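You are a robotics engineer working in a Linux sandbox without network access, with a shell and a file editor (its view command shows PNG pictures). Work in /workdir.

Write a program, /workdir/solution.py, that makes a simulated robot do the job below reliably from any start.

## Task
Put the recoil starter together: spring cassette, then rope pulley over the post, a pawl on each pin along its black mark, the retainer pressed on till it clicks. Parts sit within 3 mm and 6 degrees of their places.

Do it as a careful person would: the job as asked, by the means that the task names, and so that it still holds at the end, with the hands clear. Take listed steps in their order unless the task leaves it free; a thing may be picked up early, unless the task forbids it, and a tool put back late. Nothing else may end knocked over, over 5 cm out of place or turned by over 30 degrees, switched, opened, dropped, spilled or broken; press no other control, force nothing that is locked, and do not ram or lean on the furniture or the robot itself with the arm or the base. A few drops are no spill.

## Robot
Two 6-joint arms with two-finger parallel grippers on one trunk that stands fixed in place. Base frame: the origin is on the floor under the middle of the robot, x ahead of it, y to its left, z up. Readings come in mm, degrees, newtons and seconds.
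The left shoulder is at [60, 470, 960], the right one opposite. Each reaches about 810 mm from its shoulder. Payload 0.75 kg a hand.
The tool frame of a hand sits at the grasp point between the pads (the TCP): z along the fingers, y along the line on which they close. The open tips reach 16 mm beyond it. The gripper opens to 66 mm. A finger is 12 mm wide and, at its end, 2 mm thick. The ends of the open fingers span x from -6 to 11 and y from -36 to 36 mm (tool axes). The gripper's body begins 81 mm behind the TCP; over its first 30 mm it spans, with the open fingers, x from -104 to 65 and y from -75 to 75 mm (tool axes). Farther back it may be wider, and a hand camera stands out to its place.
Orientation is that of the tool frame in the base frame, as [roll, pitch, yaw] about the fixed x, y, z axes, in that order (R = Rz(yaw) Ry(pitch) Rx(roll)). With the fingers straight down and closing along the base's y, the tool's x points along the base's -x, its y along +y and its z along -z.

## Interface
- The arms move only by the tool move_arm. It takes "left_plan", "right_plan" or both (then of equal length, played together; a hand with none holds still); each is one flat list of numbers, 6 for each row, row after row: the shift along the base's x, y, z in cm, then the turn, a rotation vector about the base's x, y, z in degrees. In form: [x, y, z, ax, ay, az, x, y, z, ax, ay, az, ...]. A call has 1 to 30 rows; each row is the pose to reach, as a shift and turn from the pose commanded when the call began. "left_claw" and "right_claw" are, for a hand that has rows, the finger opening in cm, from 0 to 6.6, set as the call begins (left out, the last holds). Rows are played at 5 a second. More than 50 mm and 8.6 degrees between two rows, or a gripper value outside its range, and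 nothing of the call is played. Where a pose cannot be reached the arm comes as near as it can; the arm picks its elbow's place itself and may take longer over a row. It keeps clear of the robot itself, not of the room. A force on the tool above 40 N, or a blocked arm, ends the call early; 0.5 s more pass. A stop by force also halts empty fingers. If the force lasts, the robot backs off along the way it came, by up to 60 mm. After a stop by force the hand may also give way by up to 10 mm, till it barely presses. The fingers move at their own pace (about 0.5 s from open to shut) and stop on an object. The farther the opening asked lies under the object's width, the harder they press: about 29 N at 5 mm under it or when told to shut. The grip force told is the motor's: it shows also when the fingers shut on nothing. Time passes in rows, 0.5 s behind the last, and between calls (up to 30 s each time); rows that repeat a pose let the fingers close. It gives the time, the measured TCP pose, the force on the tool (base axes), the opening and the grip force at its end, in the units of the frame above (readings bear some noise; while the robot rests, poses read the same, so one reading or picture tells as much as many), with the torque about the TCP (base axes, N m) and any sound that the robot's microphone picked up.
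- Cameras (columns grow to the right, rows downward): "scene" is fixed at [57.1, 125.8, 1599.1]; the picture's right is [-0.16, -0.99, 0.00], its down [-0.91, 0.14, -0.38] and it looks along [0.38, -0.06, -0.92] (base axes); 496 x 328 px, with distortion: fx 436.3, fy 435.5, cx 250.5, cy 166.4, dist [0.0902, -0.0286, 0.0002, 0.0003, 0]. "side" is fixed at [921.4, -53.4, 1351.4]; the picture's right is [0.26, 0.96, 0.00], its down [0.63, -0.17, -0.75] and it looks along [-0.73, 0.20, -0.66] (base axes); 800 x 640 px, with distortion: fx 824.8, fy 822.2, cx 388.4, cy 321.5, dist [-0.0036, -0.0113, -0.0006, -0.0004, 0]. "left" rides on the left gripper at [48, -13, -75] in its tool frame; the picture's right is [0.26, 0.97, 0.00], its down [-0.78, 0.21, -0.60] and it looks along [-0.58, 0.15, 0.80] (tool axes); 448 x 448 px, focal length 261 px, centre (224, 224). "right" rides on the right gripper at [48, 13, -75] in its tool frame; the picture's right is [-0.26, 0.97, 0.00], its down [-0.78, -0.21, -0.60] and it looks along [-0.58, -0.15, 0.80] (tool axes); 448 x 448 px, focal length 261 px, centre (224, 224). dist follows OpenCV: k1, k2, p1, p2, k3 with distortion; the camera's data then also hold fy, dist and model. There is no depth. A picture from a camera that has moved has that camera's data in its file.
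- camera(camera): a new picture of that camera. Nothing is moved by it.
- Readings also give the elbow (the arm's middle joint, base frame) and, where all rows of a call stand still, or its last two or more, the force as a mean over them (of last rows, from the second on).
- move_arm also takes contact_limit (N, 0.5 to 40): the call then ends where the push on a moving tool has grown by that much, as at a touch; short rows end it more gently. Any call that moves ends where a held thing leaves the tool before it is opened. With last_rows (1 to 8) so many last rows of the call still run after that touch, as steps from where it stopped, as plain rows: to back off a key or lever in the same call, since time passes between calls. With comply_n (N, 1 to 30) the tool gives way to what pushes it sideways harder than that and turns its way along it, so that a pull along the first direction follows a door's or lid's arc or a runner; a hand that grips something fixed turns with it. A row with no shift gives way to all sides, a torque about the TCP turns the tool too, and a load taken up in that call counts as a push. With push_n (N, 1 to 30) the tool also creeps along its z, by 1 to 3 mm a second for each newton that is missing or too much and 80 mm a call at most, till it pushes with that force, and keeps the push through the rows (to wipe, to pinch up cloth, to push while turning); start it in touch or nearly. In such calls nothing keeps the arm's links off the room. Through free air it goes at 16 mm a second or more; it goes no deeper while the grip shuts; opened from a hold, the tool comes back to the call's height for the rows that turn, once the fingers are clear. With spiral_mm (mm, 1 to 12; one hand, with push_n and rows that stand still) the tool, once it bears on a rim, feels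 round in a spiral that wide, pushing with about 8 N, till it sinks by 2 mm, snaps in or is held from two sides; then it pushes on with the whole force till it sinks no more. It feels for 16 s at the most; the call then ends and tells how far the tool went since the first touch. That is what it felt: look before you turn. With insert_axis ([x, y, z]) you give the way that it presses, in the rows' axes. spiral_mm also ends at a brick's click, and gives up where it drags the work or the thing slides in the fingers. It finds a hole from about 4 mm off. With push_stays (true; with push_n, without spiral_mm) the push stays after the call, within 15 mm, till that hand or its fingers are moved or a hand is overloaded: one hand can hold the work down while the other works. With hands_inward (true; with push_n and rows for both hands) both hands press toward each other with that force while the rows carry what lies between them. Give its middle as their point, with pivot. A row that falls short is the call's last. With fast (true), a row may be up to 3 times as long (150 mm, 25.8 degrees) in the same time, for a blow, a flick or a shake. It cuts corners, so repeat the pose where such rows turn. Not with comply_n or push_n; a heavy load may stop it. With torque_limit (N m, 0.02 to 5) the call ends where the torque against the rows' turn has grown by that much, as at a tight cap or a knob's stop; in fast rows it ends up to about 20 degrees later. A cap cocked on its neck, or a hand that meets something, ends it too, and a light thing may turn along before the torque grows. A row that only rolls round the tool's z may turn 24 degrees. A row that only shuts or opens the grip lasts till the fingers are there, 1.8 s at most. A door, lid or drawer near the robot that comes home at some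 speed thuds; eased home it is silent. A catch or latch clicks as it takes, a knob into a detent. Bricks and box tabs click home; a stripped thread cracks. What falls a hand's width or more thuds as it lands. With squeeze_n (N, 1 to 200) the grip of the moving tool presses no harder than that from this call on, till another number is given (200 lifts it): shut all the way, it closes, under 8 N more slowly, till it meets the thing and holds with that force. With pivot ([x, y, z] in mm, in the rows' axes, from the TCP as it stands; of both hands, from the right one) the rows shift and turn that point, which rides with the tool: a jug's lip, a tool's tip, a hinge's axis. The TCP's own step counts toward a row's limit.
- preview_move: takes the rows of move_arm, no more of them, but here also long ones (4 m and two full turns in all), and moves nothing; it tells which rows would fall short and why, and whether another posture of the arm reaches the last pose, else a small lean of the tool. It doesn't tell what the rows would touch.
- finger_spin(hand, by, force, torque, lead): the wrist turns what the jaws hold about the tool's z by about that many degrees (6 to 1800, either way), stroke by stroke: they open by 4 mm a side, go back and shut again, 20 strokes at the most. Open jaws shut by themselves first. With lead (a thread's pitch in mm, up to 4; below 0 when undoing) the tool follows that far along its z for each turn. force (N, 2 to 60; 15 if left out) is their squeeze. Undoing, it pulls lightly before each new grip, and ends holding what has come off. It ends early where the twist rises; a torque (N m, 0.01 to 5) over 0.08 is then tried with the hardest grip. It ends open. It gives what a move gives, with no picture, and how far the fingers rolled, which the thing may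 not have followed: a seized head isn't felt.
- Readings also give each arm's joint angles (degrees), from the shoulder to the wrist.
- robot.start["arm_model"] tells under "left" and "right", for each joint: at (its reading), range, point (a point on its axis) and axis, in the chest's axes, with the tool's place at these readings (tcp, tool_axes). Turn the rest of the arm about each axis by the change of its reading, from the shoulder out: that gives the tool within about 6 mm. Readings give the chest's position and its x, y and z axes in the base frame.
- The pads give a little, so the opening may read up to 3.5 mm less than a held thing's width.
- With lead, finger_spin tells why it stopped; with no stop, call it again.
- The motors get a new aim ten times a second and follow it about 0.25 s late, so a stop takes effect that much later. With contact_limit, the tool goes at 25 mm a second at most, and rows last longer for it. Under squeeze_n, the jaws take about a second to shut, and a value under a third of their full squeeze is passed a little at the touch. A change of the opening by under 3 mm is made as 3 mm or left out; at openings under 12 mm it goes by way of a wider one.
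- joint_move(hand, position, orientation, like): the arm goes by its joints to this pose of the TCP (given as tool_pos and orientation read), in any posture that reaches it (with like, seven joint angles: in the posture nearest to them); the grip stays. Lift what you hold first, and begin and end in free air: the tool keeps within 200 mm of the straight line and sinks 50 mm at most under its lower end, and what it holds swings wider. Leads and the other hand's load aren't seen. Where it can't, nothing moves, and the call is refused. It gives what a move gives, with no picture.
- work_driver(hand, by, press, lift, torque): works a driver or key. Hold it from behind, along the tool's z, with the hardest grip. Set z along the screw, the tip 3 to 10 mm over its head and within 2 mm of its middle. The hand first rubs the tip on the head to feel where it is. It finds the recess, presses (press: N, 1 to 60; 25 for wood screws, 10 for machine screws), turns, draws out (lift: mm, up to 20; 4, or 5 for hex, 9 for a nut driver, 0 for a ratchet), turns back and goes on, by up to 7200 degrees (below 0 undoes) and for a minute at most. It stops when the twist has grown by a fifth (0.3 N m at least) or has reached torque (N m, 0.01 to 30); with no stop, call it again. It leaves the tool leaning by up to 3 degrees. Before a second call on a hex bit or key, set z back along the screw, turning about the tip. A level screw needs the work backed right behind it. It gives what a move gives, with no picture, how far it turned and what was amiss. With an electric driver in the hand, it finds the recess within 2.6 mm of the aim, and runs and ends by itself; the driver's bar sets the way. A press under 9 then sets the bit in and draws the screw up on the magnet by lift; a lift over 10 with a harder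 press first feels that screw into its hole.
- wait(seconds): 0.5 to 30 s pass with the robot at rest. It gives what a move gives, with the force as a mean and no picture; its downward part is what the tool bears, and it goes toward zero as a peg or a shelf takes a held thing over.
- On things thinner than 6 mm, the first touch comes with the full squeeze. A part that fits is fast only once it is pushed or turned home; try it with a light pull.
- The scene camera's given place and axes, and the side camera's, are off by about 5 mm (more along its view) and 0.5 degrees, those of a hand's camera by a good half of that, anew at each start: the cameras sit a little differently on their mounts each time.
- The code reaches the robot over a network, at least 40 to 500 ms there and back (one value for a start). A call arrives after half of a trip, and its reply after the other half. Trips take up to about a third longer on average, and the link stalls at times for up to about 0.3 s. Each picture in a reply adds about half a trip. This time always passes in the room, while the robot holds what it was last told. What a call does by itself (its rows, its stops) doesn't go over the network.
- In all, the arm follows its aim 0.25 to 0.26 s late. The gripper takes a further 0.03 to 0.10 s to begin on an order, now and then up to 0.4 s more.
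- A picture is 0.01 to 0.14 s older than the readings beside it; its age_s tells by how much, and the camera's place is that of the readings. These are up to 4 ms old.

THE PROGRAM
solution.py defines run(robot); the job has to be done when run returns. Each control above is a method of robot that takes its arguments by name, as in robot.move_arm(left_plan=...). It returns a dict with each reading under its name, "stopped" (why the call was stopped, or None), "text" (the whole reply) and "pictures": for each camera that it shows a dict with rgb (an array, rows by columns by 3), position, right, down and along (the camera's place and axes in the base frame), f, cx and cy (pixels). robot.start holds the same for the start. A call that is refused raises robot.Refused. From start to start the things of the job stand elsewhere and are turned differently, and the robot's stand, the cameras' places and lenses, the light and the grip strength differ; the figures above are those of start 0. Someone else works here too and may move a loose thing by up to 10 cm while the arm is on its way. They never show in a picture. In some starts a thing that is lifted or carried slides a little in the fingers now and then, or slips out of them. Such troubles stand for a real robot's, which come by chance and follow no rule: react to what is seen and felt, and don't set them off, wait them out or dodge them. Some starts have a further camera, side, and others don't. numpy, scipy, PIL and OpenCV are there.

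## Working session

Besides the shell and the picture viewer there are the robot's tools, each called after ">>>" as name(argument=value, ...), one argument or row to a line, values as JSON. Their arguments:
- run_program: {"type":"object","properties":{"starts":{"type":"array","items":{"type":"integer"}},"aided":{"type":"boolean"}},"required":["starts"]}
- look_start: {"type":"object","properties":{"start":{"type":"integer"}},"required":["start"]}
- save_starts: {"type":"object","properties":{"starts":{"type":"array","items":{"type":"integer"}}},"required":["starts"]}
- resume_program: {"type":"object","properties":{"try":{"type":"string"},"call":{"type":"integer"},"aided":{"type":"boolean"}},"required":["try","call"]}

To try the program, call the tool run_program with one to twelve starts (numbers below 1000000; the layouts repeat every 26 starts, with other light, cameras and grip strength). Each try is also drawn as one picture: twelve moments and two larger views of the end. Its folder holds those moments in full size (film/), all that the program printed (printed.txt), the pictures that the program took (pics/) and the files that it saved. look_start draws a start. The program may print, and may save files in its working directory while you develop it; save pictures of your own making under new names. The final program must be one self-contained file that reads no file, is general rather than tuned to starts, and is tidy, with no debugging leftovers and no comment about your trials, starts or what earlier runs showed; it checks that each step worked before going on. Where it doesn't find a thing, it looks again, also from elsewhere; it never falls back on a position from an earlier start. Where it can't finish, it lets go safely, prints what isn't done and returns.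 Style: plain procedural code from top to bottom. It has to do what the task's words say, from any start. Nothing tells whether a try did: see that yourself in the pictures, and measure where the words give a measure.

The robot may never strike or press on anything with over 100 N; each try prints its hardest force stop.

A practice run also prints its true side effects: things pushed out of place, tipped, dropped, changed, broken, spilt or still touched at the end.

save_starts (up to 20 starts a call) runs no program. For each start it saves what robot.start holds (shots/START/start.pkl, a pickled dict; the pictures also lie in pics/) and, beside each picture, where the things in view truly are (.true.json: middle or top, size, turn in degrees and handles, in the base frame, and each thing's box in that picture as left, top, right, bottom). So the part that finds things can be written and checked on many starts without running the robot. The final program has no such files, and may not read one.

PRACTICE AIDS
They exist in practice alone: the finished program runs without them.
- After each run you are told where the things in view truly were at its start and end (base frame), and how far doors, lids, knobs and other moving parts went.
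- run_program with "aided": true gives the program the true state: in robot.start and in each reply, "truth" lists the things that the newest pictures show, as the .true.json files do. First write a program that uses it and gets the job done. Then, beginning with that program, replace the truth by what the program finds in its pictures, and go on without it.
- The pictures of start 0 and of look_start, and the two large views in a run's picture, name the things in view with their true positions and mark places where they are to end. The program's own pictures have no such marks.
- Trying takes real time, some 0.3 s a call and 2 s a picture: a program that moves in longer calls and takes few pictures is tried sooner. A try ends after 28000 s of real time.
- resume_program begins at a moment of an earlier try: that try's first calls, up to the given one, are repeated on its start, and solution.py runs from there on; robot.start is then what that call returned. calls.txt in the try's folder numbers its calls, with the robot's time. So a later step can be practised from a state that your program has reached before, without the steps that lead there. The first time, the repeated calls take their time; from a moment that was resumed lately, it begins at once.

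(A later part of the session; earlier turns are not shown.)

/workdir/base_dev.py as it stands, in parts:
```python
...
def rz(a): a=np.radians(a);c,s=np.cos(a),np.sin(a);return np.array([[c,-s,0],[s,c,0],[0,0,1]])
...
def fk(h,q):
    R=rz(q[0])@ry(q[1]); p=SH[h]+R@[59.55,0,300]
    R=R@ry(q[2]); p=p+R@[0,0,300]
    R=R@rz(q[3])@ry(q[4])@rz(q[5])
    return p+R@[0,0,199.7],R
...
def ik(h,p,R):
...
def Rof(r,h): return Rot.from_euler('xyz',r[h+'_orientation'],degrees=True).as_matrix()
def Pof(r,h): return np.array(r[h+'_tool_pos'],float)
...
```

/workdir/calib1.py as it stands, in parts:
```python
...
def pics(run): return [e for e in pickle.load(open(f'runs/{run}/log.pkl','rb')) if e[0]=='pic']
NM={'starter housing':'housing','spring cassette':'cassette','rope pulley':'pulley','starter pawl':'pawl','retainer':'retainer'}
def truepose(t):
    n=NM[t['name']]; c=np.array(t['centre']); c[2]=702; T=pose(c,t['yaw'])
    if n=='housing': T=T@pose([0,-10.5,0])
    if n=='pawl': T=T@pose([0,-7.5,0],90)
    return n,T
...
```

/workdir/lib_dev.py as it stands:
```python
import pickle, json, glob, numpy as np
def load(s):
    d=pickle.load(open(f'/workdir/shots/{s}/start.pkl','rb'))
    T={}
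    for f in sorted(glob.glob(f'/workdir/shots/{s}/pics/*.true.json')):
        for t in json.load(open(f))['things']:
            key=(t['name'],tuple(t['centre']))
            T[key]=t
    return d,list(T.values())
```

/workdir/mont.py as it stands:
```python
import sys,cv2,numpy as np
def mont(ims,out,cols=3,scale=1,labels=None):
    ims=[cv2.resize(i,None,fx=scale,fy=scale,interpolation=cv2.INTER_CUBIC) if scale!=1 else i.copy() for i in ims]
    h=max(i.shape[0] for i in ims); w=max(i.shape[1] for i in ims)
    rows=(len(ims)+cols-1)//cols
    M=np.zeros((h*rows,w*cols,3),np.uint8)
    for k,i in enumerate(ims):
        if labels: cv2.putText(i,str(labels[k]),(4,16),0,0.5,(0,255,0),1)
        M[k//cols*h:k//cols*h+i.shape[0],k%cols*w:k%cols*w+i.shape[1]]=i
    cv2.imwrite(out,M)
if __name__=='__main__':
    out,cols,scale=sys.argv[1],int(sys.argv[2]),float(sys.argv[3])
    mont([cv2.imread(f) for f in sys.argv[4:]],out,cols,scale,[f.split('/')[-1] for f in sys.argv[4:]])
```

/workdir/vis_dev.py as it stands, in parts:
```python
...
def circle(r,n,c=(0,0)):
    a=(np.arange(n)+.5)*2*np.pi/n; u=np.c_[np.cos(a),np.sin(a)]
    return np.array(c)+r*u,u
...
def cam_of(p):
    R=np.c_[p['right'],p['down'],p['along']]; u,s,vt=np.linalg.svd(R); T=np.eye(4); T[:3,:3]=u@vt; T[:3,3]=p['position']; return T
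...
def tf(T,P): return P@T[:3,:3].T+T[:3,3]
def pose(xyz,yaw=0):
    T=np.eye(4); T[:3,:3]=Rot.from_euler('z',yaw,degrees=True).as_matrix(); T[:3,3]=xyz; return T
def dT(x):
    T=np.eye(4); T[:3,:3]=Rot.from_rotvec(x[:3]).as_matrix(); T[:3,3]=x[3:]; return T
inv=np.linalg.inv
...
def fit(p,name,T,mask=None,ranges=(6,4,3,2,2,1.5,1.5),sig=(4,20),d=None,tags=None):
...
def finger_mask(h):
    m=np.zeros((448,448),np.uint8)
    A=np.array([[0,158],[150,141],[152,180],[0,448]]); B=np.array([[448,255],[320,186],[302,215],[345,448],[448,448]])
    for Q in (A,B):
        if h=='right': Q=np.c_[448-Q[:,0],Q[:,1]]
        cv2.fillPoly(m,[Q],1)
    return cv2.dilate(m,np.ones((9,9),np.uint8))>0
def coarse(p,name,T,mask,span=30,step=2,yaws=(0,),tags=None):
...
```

View /workdir/start0/pics/000_side.png

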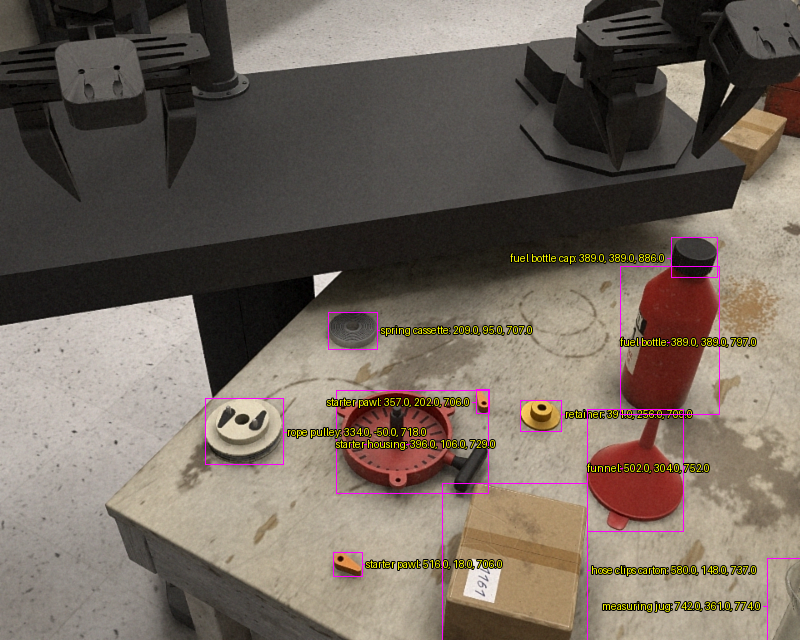

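```bash
cd /workdir && cat calib1.py; echo ------; cat calib4.py | head -60; echo -----; cat calib5.py | head -80
```

```text
import pickle,numpy as np,cv2
from vis_dev import *
from mont import mont
def pics(run): return [e for e in pickle.load(open(f'runs/{run}/log.pkl','rb')) if e[0]=='pic']
NM={'starter housing':'housing','spring cassette':'cassette','rope pulley':'pulley','starter pawl':'pawl','retainer':'retainer'}
def truepose(t):
    n=NM[t['name']]; c=np.array(t['centre']); c[2]=702; T=pose(c,t['yaw'])
    if n=='housing': T=T@pose([0,-10.5,0])
    if n=='pawl': T=T@pose([0,-7.5,0],90)
    return n,T
if __name__=='__main__':
    A,B,C=pics('004_start10'),pics('006_start10'),pics('007_start11')
    ims=[];lab=[]
    for e,nm in ((A[0],'housing'),(C[13],'housing'),(B[6],'pulley'),(B[3],'retainer'),(B[8],'cassette'),(B[10],'pawl')):
        p=e[4]; W=cam_of(p); m=finger_mask(e[2])
        c=[truepose(t) for t in e[5] if NM.get(t['name'])==nm]; c.sort(key=lambda x:np.linalg.norm(x[1][:3,3]-W[:3,3]))
        T=inv(W)@c[0][1]; T1,s=coarse(p,nm,T,m,span=20,step=1.5,yaws={'pulley':range(0,180,8),'pawl':range(0,360,90)}.get(nm,(0,)),tags=[1,2,3] if nm=='cassette' else None)
        T2,q,n=fit(p,nm,T1,m); D=inv(T)@T2
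        print(nm,s,q,n,D[:3,3].round(1),Rot.from_matrix(D[:3,:3]).as_rotvec(degrees=True).round(1))
        u=proj(p,T2[None,:3,3]+T2[None,:3,2]*10)[0].astype(int); r=130 if nm=='housing' else 100 if nm=='pulley' else 75; z=600/(2*r)
        im=cv2.resize(p['rgb'][:,:,::-1],None,fx=z,fy=z,interpolation=cv2.INTER_CUBIC); draw(p,nm,T2,im,z,m)
        x0,y0=max(0,int((u[0]-r)*z)),max(0,int((u[1]-r)*z)); ims.append(im[y0:y0+600,x0:x0+600])
    mont(ims,'pics/m.png',3)
------
from calib2 import *
import vis_dev
from base_dev import ik,Pof,Rof
np.set_printoptions(precision=2,suppress=True,linewidth=200)
DIM['pulley'].update({'Rf': 37, 'Hf': 14.82, 'Rh': 25.26, 'H': 24, 'Ri': 7.22, 'pr': 16.17, 'm1': 6.27, 'm2': 2.87, 'mL': 17.98, 'ma': 101.9})
DIM['retainer'].update({'Rf': 20, 'Hf': 3, 'Rb': 10.5, 'H': 13.8, 'Ri': 4.73, 'Rf0': 20})
DIM['cassette'].update({'R': 26.2, 'H': 10, 'Ri': 7.3, 'r0': 10.87, 'dr': 1.907, 'w': 0.42, 'R0': 26.3})
DIM['pawl'].update({'r1': 6.0, 'r2': 2.5, 'L': 18.5, 'H': 9, 'Ri': 2.85, 'r1b': 6.1, 'r2b': 2.6})
DIM['housing'].update({'Ro': 56, 'Ri': 52.41, 'H': 21.11, 'F': 3, 'v0': 36.29, 'v1': 49.64, 'vw': 1.54, 'vph': 0, 'Rp': 7.02, 'Hp': 46, 'Rs': 3.34, 'Rb': 56, 'Lr': 63.65, 'Lh': 2.68, 'Lz': 21.1, 'ph': 0})
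objs={}; cams=[]; obs=[]
for e in A+B+C[:19]:
    p=e[4]; W=cam_of(p); m=finger_mask(e[2]); cand=[]
    for t in e[5]:
        if t['name'] not in NM: continue
        nm,To=truepose(t)
        if nm=='housing': To=To@pose([-2,-14,0])
        key=(nm,tuple(t['centre'])); objs.setdefault(key,To); X=tf(inv(W),To[None,:3,3])
        u=proj(p,X)[0]
        if X[0,2]>0 and (u>5).all() and (u<443).all() and np.linalg.norm(X)<{'pawl':260,'retainer':300}.get(nm,380) and not m[int(u[1]),int(u[0])]: cand.append((np.linalg.norm(X)*(1+np.linalg.norm(u-224)/300),key))
    cand.sort(); got=[]; Wc=None
    for _,key in cand:
        nm=key[0]; best=[]
        for dz in ((0,5,10) if Wc is None else (0,)):
            T=inv(W if Wc is None else Wc)@objs[key]@pose([0,0,dz]); T1,s=coarse(p,nm,T,m,span=20 if Wc is None else 12,step=1,yaws={'housing':(-4,0,4)}.get(nm,(0,)),tags=[1,2,3] if nm=='cassette' and np.linalg.norm(T[:3,3])>200 else None)
            T2,q,n=fit(p,nm,T1,m,ranges=(4,3,2,2,1.5,1.5,1.2),sig=(4,20) if Wc is None else (1,6)); best.append((q,s,n,T2))
        q,s,n,T2=max(best,key=lambda b:b[0])
        if q>.62 and n>50:
            got.append((key,T2))
            if Wc is None: Wc=objs[key]@inv(T2)
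    if got:
        cams.append([e,W,Wc,m]); obs+=[(len(cams)-1,k,T) for k,T in got]
    print(e[1],[k[0] for k,T in got],end='; ')
print()
keys=sorted({k for _,k,_ in obs}); names=list(DIM)
M=[]
for ci,k,T in obs:
    p=cams[ci][0][4]; m=cams[ci][3]; E,S=model(k[0],inv(T)[:3,3]); ok,X,uv,n=usable(p,T,E,S,m); off,st=measure(p,p['C'],E[ok],uv[ok],n[ok],1.5,m)
    M.append((E[ok,:3],uv[ok]+off[:,None]*n[ok],n[ok],np.sqrt(np.clip(st/.15,0,1))*(st>.03)*min(1,(150/ok.sum())**.5)))
def unpack(x):
    sc=dict(zip(names,x[:5])); zz=dict(zip(names,x[5:10])); o={k:objs[k]@pose([*x[10+3*i:][:2],zz[k[0]]],x[10+3*i+2]) for i,k in enumerate(keys)}; b=10+3*len(keys)
    return sc,o,[c[2]@dT(x[b+6*i:][:6]) for i,c in enumerate(cams)]
def res(x):
    sc,o,Ws=unpack(x); r=[]
    for (ci,k,T),(P,t,n,w) in zip(obs,M): r.append(w*((proj(cams[ci][0][4],tf(inv(Ws[ci])@o[k],P*(1+sc[k[0]])))-t)*n).sum(1))
    r=np.concatenate(r); r=np.sign(r)*np.sqrt(np.sqrt(1+(r/.4)**2)-1)*.4*1.414
    pr=[x[10+3*i:][:3]*([.05,.05,1] if k[0]=='housing' else [1,1,1]) for i,k in enumerate(keys)]
    cp=[Rot.from_matrix(Wc[:3,:3]@c[1][:3,:3].T).as_rotvec(degrees=True)*.01 for Wc,c in zip(Ws,cams)]
    return np.r_[r,np.ravel(pr),x[5:10]*[.1,.1,3,3,3],np.ravel(cp)]
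s=least_squares(res,np.zeros(10+3*len(keys)+6*len(cams)),x_scale=np.r_[[.01]*5,np.ones(5+3*len(keys)),np.tile([.01]*3+[1]*3,len(cams))],max_nfev=30)
sc,o,Ws=unpack(s.x); print(names,s.x[:5]*100,s.x[5:10],s.cost,len(s.fun))
for i,k in enumerate(keys): print(k,s.x[10+3*i:][:3])
out=[]
for i,(c,Wc) in enumerate(zip(cams,Ws)):
    e=c[0]; h=e[2]; Tt=np.eye(4); Tt[:3,:3]=Rof(e[3],h); Tt[:3,3]=Pof(e[3],h); Tr=Wc@inv(c[1])@Tt; q=ik(h,Tt[:3,3],Tt[:3,:3]); q2=ik(h,Tr[:3,3],Tr[:3,:3])
    from base_dev import rz
    Z=rz(-q[0]); n=sum(o_[0]==i for o_ in obs)
    print(f'{e[1]:14s}',h[0],n,'q',q.round(0),'dp',Z@(Tr[:3,3]-Tt[:3,3]),'drot',Z@Rot.from_matrix(Tr[:3,:3]@Tt[:3,:3].T).as_rotvec(degrees=True))
    out.append((e[1],h,n,Tt,Tr))
pickle.dump(out,open('errs.pkl','wb'))
-----
from calib1 import *
import vis_dev
from lib_dev import load
from base_dev import Pof,Rof
from scipy.optimize import least_squares
np.set_printoptions(precision=2,suppress=True,linewidth=200)
def tool(r,h):
    T=np.eye(4); T[:3,:3]=Rof(r,h); T[:3,3]=Pof(r,h); return T
D=[]
for s in range(26):
    d,_=load(s)
    for h in ('left','right'):
        p=d['pictures'][h]; D.append((h,p,inv(tool(d,h))@cam_of(p)))
for h in ('left','right'):
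    Z=np.array([x[2] for x in D if x[0]==h]); print(h,Z.mean(0)[:3].tolist(),Z.std(0)[:3,3]); print({round(x[1]['f'],1) for x in D})
h,p,TC=D[0]
def back(u,y):
    r=TC[:3,:3]@[(u[0]-223.5)/p['f'],(u[1]-223.5)/p['f'],1]; return TC[:3,3]+r*(y-TC[1,3])/r[1]
for u,y in (((142,149),-33),((141,170),-33),((313,193),33),((302,212),33),((0,160),-45),((0,420),-33),((448,268),45),((345,440),33)): print(u,back(u,y))
# segments for the finger nearer to the camera and the farther one, given for the left hand
seg={'a':[(142,149,-33),(70,155,-40)],'b':[(142,149,-33),(141,170,-33)],'c':[(141,170,-33),(70,295,-33)],'d':[(313,193,35),(380,230,40)],'e':[(313,193,33),(302,212,33)],'f':[(302,212,33),(323,326,33)]}
P0=np.array([[back(u[:2],u[2]) for u in s] for s in seg.values()])
def fingers(P,h):
    rows=[]
    for i,(a,b) in enumerate(P):
        t=(b-a)/np.linalg.norm(b-a); out=np.array([[1,0,0],[0,1,0],[-1,0,0],[1,0,0],[0,-1,0],[-1,0,0]][i],float)
        for k in (np.linspace(.2,.8,6) if i%3==1 else np.linspace(.06,1,14)): rows.append([*(a+(b-a)*k),*t,*out,0,1,0,i])
    E=np.array(rows)
    if h=='right': E[:,[1,4,7]]*=-1
    return E
P0=np.array([[[9.3, -33.0, 16.63], [19.86, -40.0, -20.27]], [[8.3, -33.0, 16.3], [-1.6, -33.0, 16.3]], [[-1.49, -33.0, 17.16], [-6.37, -33.0, -40.08]], [[7.96, 35.0, 18.56], [17.6, 40.0, -16.5]], [[8, 33.0, 16.3], [-1.6, 33.0, 16.3]], [[-1.79, 33.0, 14.48], [-11.23, 33.0, -30.86]]])
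NN=np.cross(P0[:,1]-P0[:,0],[0,1,0]); NN/=np.linalg.norm(NN,axis=1)[:,None]
NN[[1,4]]=[0,1,0]
old=vis_dev.model; cur={'P':P0}
vis_dev.model=lambda n,eye,d=None:(fingers(cur['P'],n),[])
def SP(views):
    from scipy.sparse import lil_matrix
    m=74; A=lil_matrix((24+m*len(views),24+6*len(views))); A[:,:24]=1
    for i in range(len(views)): A[24+m*i:24+m*i+m,24+6*i:30+6*i]=1
    return A
for it in range(3):
    views=[]
    for h,p,TC in D:
        best=[]
        for dx in (-6,0,6):
          for dy in (-5,0,5):
            T,q,n=fit(p,h,inv(TC)@pose([dx,dy,0]),None,ranges=(10,6,4,2,1.5),sig=(.3,4)); best.append((q,T))
        q,T=max(best,key=lambda b:b[0])
        if q>.7+.07*it: 
            E=fingers(cur['P'],h); X,uv,n=imgeo(p,T,E); off,st=measure(p,p['C'],E,uv,n,2,None); views.append((h,p,TC,T,uv+n*off[:,None],n,(st>.1)*1.,q))
    def res(x):
        P=cur['P']+x[:12].reshape(6,2,1)*NN[:,None]; r=[x[:24]*.02]
        for i,(h,p,TC,T,t,n,w,q) in enumerate(views):
            T2=T@dT(x[24+6*i:][:6]); e=((proj(p,tf(T2,fingers(P,h)[:,:3]))-t)*n).sum(1)*w; e=np.sign(e)*np.sqrt(np.sqrt(1+(e/.3)**2)-1)*.4
            Dd=inv(TC)@inv(T2); r+=[e,Dd[:3,3]*.1,Rot.from_matrix(Dd[:3,:3]).as_rotvec(degrees=True)*1]
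        return np.concatenate(r)
    s=least_squares(res,np.zeros(24+6*len(views)),x_scale=np.r_[np.ones(24),np.tile([.01]*3+[1]*3,len(views))],max_nfev=8,jac_sparsity=SP(views),tr_options={'atol':1e-10,'btol':1e-10})
    cur['P']=cur['P']+s.x[:12].reshape(6,2,1)*NN[:,None]
    dd=np.array([inv(v[3]@dT(s.x[24+6*i:][:6]))[:3,3]-v[2][:3,3] for i,v in enumerate(views)])
    print(len(views),np.mean([v[-1] for v in views]),s.cost,dd.mean(0),dd.std(0),np.abs(dd).max(0))
print(np.round(cur['P'],2).tolist())

ims=[]
for i in (0,5,12,21):
    h,p,TC,T=views[i][:4]; T=T@dT(s.x[24+6*i:][:6]); im=cv2.resize((255*(p['rgb'][:,:,::-1]/255)**.6).astype(np.uint8),None,fx=2,fy=2,interpolation=cv2.INTER_CUBIC); draw(p,h,T,im,2); ims.append(im[250:700,100:800])
mont(ims,'pics/m.png',2)
print([round(v[-1],2) for v in views]); print([(d['left_gripper_width'],d['right_gripper_width']) for d in [load(s)[0] for s in range(10)]])
```

```bash
cd /workdir && cat > calib6.py <<'EOF'
# does a joint-offset model explain the housing views?
from calib1 import *
import vis_dev
from base_dev import ik,fk,Pof,Rof,Qof,rz
from scipy.optimize import least_squares
np.set_printoptions(precision=2,suppress=True,linewidth=200)
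def tool(r,h):
    T=np.eye(4); T[:3,:3]=Rof(r,h); T[:3,3]=Pof(r,h); return T
C=pics('007_start11')
obs=[]
for e in C:
    if e[1] in('rep','waist') and sum(o[0]==e[1] for o in obs)>1: continue
    h=e[2]
    if h not in('left','right'): continue
    p=e[4]; W=cam_of(p); m=finger_mask(h)
    c=[truepose(t)[1] for t in e[5] if t['name']=='starter housing']
    if not c: continue
    best=[]
    for dz in (-5,0,5,10):
        T=inv(W)@c[0]@pose([0,0,dz]); T1,s=coarse(p,'housing',T,m,span=24,step=1.5,yaws=(-4,0,4))
        T2,q,n=fit(p,'housing',T1,m,ranges=(6,4,3,2,2,1.5,1.5,1.2)); best.append((q,n,T2))
    q,n,T2=max(best,key=lambda b:b[0])
    print(e[1],h,round(q,2),n,c[0][:3,3])
    if q>.6: obs.append((e[1],h,tool(e[3],h),inv(tool(e[3],h))@W,T2,c[0]))
pickle.dump(obs,open('obs6.pkl','wb'))
EOF
time python3 calib6.py
```

```text
far left 0.95 323 [338.8   22.97 702.  ]
post_a left 0.96 173 [278.29  62.45 702.  ]
post_b left 0.91 137 [278.29  62.45 702.  ]
post_c left 0.97 266 [278.29  62.45 702.  ]
post_d left 0.96 262 [278.29  62.45 702.  ]
post_e left 0.98 250 [278.29  62.45 702.  ]
post_f left 0.97 302 [278.29  62.45 702.  ]
post_g left 0.96 266 [278.29  62.45 702.  ]
far2 left 0.96 208 [278.29  62.45 702.  ]
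far3 left 0.97 330 [278.29  62.45 702.  ]
far right 0.95 357 [278.29  62.45 702.  ]
post_a right 0.94 319 [278.29  62.45 702.  ]
post_b right 0.97 297 [278.29  62.45 702.  ]
post_d right 0.97 348 [278.29  62.45 702.  ]
post_e right 0.93 328 [278.29  62.45 702.  ]
post_f right 0.97 322 [278.29  62.45 702.  ]
post_g right 0.92 350 [278.29  62.45 702.  ]
far2 right 0.93 315 [278.29  62.45 702.  ]
far3 right 0.96 349 [278.29  62.45 702.  ]
rep right 0.95 337 [278.29  62.45 702.  ]
rep right 0.95 334 [278.29  62.45 702.  ]
waist right 0.94 326 [278.29  62.45 702.  ]
waist right 0.95 318 [278.29  62.45 702.  ]
real	0m14.337s
user	0m13.832s
sys	0m0.474s
```

```bash
cd /workdir && cat > calib7.py <<'EOF'
import pickle,numpy as np
from vis_dev import *
from base_dev import ik,fk,rz
from scipy.optimize import least_squares
np.set_printoptions(precision=2,suppress=True,linewidth=200)
obs=pickle.load(open('obs6.pkl','rb'))
def FK(h,q):
    p,R=fk(h,q); T=np.eye(4); T[:3,:3]=R; T[:3,3]=p; return T
for h in ('left','right'):
    O=[o for o in obs if o[1]==h and o[5][0,3]<300]
    for mode in ('joint','joint+base','wrist'):
        def true(x,o):
            q=ik(h,o[2][:3,3],o[2][:3,:3])
            if mode=='wrist':
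                T=o[2].copy(); w=T[:3,3]-199.7*T[:3,2]; T[:3,:3]=rz(q[0])@Rot.from_rotvec(x[:3],degrees=True).as_matrix()@rz(-q[0])@T[:3,:3]; T[:3,3]=w+199.7*T[:3,2]; return T
            T=FK(h,q+x[:6])
            if mode=='joint+base':
                B=pose([60,470 if h=='left' else -470,960]); T=B@dT(np.r_[np.radians(x[16:18]),0,0,0,0])@inv(B)@T
            return T
        def res(x):
            Hh=O[0][5]@pose(x[12:15],x[15]); r=[]
            for o in O:
                D=inv(Hh)@true(x,o)@o[3]@dT(np.r_[np.radians(x[6:9]),x[9:12]])@o[4]
                r.append(np.r_[D[:3,3]/.3,Rot.from_matrix(D[:3,:3]).as_rotvec(degrees=True)/.15])
            return np.r_[np.ravel(r),x[:6]/[.3,2,2,2,2,2],x[6:9]/.3,x[9:12]/2.5,x[12:16]/20,x[16:18]/1]
        s=least_squares(res,np.zeros(18))
        r=s.fun[:6*len(O)].reshape(-1,6)*np.r_[[.3]*3,[.15]*3]
        print(h,mode,'x',s.x); print(' rms',np.sqrt((r**2).mean(0)))
        if mode=='joint':
            for o,a in zip(O,r): print('   ',o[0],a)
EOF
python3 calib7.py
```

```text
left joint x [  0.03  -0.28   0.13  -2.9    2.37  -0.77  -0.02  -0.09  -0.09   0.02   0.18  -1.17 -16.43   5.92  -0.48  -0.9    0.     0.  ]
 rms [0.2  0.16 0.19 0.04 0.07 0.01]
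    post_a [-0.32  0.03  0.    0.    0.02 -0.  ]
    post_b [ 0.48  0.02  0.29  0.03 -0.17  0.02]
    post_c [-0.08  0.08  0.16  0.   -0.04 -0.01]
    post_d [-0.03  0.08 -0.02 -0.01 -0.03  0.01]
    post_e [ 0.03  0.27 -0.04  0.04  0.02 -0.01]
    post_f [-0.09 -0.12 -0.1   0.02 -0.11 -0.01]
    post_g [-0.07 -0.02  0.24 -0.06 -0.08  0.01]
    far2 [ 0.02 -0.37 -0.15 -0.03  0.02 -0.01]
    far3 [ 0.05  0.03 -0.37 -0.07 -0.01 -0.02]
left joint+base x [  0.03  -0.22   0.16  -2.8    2.35  -0.8   -0.02  -0.08  -0.08   0.01   0.1   -1.06 -16.56   6.05  -0.63  -0.92  -0.13   0.08]
 rms [0.18 0.14 0.2  0.04 0.05 0.01]
left wrist x [ -2.58   2.3    2.6    0.    -0.    -0.    -0.03   0.22  -0.48  -0.39  -0.48  -0.46 -17.95   5.48  -3.13  -0.01   0.     0.  ]
 rms [0.68 0.32 0.35 0.1  0.2  0.36]
right joint x [ 0.    0.09  0.03  2.61 -3.58  1.67  0.02 -0.25 -0.11 -1.21 -0.37  3.66  6.72  2.19 -1.63  1.05  0.    0.  ]
 rms [0.15 0.24 0.18 0.06 0.05 0.02]
    far [ 0.21 -0.07 -0.11  0.03  0.01 -0.  ]
    post_a [0.01 0.33 0.05 0.04 0.04 0.01]
    post_b [-0.3   0.29  0.18  0.03  0.07 -0.04]
    post_d [ 0.07 -0.11  0.09  0.05  0.01 -0.02]
    post_e [ 0.1  -0.05 -0.08  0.03  0.04  0.01]
    post_f [ 0.07 -0.08 -0.02  0.06  0.01 -0.01]
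    post_g [-0.15  0.04  0.13  0.04  0.1   0.02]
    far2 [ 0.05  0.41 -0.12  0.08 -0.01  0.02]
    far3 [ 0.23 -0.51 -0.51  0.08 -0.07 -0.05]
    rep [-0.09  0.14  0.12  0.04 -0.01  0.01]
    rep [-0.13 -0.15 -0.03  0.03  0.01  0.02]
    waist [-0.13 -0.08  0.15  0.07  0.04  0.02]
    waist [ 0.06 -0.15  0.17  0.1   0.03  0.01]
right joint+base x [ 0.    0.03 -0.01  2.81 -3.52  1.71  0.03 -0.22 -0.09 -1.28 -0.22  3.47  6.86  1.91 -1.02  0.94 -0.14 -0.23]
 rms [0.12 0.13 0.18 0.03 0.03 0.03]
right wrist x [ 2.34 -3.48 -4.   -0.   -0.    0.    0.05 -0.33  0.08 -1.01  0.06  2.89  6.99  1.18  0.2  -0.49  0.    0.  ]
 rms [0.29 0.63 0.19 0.12 0.04 0.33]
```

```bash
cd /workdir && cat > plan_dev.py <<'EOF'
import numpy as np,cv2
from lib_dev import load
from vis_dev import cam_of,inv,tf
from mont import mont
from calib1 import truepose,NM
def project(p,X):
    x=X[...,:2]/np.maximum(X[...,2:],1)
    if 'dist' in p:
        k=p['dist']; r=(x**2).sum(-1,keepdims=True); x=x*(1+k[0]*r+k[1]*r*r)
    return x*[p['f'],p.get('fy',p['f'])]+[p['cx']-.5,p['cy']-.5]
if __name__=='__main__':
    ims=[]
    for s in range(0,26,2):
        d,T=load(s); p=d['pictures']['scene']
        for t in T:
            if t['name'] in NM:
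                n,P=truepose(t); g=np.arange(-70,70,1.5); X=np.stack(np.broadcast_arrays(P[0,3]-g[:,None],P[1,3]-g[None],712),-1)
                U=project(p,tf(inv(cam_of(p)),X)).astype(np.float32); ims.append((n,s,cv2.remap(p['rgb'],U[...,0],U[...,1],cv2.INTER_CUBIC)[:,:,::-1]))
    out=[]
    for n in ('housing','cassette','pulley','retainer','pawl'):
        L=[i[2] for i in ims if i[0]==n]; L+= [L[0]*0]*(-len(L)%13); out+=L
    mont(out,'pics/m.png',13,1.2)
    print({k:v for k,v in p.items() if k!='rgb'})
EOF
python3 plan_dev.py
```

```text
{'position': array([ 419.2,  -71.3, 1654.5]), 'right': array([0.6593, 0.7519, 0.    ]), 'down': array([ 0.7371, -0.6463, -0.1972]), 'along': array([-0.1483,  0.13  , -0.9804]), 'f': 373.6, 'cx': 250.5, 'cy': 166.4, 'fy': 373.0, 'dist': array([ 0.0902, -0.0286,  0.0002,  0.0003,  0.    ]), 'model': 'radial', 'age_s': 0.015}
```

View /workdir/pics/m.png

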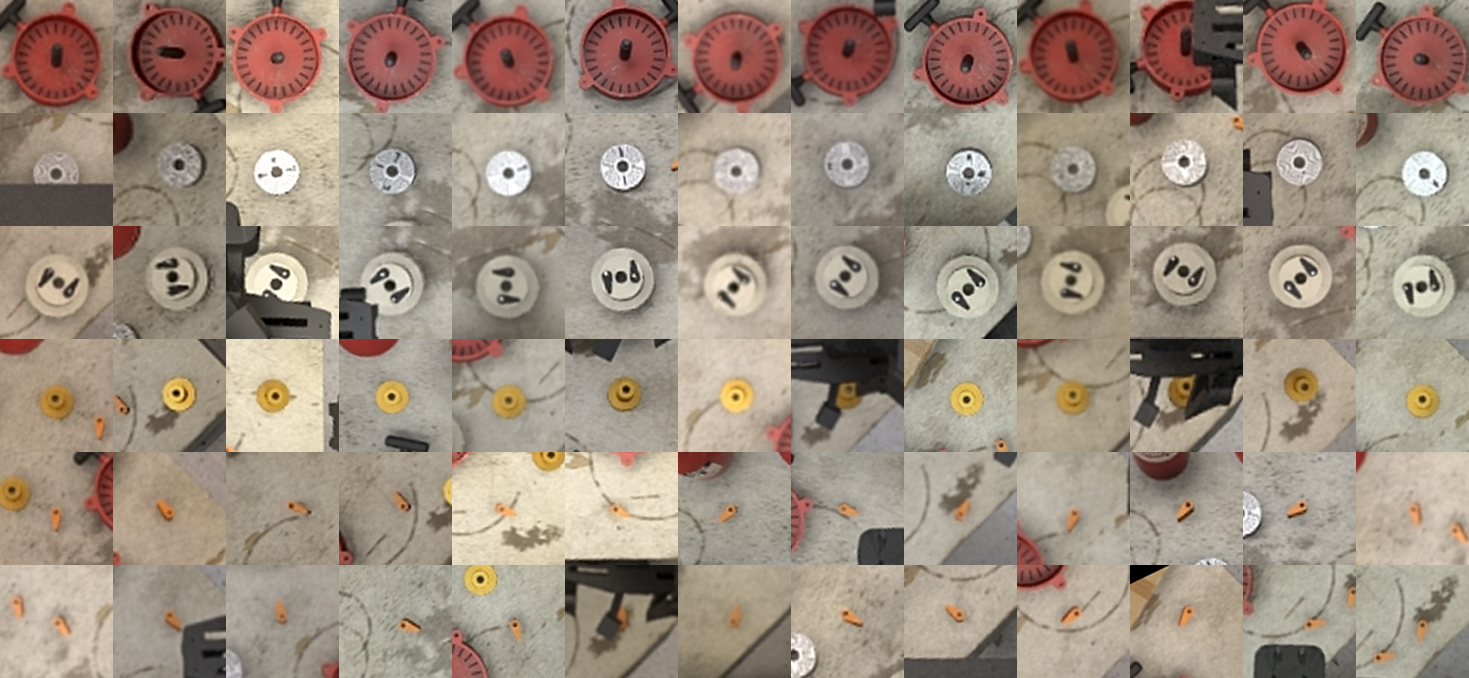

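```bash
cd /workdir && cat > col_dev.py <<'EOF'
import numpy as np,cv2
from lib_dev import load
from vis_dev import cam_of,inv,tf
from plan_dev import project
from calib1 import truepose,NM
im=np.full((900,1200,3),255,np.uint8)
def px(u,v): return (int(300+u*700),int(250-v*500))
cv2.line(im,px(-1,0),px(2,0),(0,0,0)); cv2.line(im,px(0,-2),px(0,1),(0,0,0))
for k in np.arange(-1.4,1.4,.2): cv2.putText(im,f'{k:.1f}',px(k,0),0,.4,(0,0,0)); cv2.putText(im,f'{k:.1f}',px(0,k),0,.4,(0,0,0))
COL={'housing':(0,0,255),'cassette':(255,0,0),'pulley':(0,160,0),'retainer':(0,200,220),'pawl':(0,120,255),'hose clips carton':(40,70,110),'funnel':(255,0,255),'fuel bottle':(120,0,120)}
for s in range(26):
    d,T=load(s)
    for c in ('scene','side'):
        p=d['pictures'][c]; W=inv(cam_of(p))
        def patch(x,y,z,r,st=1):
            g=np.arange(-r,r+.1,st); X=np.stack(np.broadcast_arrays(x-g[:,None],y-g[None],z),-1); U=project(p,tf(W,X)).astype(np.float32)
            return cv2.remap(p['rgb'],U[...,0],U[...,1],cv2.INTER_LINEAR).reshape(-1,3)+4.
        t0=[t for t in T if t['name']=='starter housing'][0]['centre']
        med=np.median(patch(t0[0],t0[1],702,170,4),0)
        for t in T:
            n=NM.get(t['name'],t['name'])
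            if n not in COL: continue
            x,y,z=t['centre']
            P=patch(x,y,{'pawl':709,'hose clips carton':772,'funnel':720,'fuel bottle':800}.get(n,z),{'pawl':12,'retainer':14,'cassette':17,'pulley':27}.get(n,30))/med
            uv=np.c_[np.log(P[:,0]/P[:,1]),np.log(P[:,2]/P[:,1])]
            if n=='pawl': uv=uv[np.argsort(uv[:,1]-uv[:,0])[:120]]
            u,v=np.median(uv,0); cv2.circle(im,px(u,v),3,COL[n],-1 if c=='scene' else 1)
cv2.imwrite('pics/m.png',im)
EOF
python3 col_dev.py
```

```text
(no output)
```

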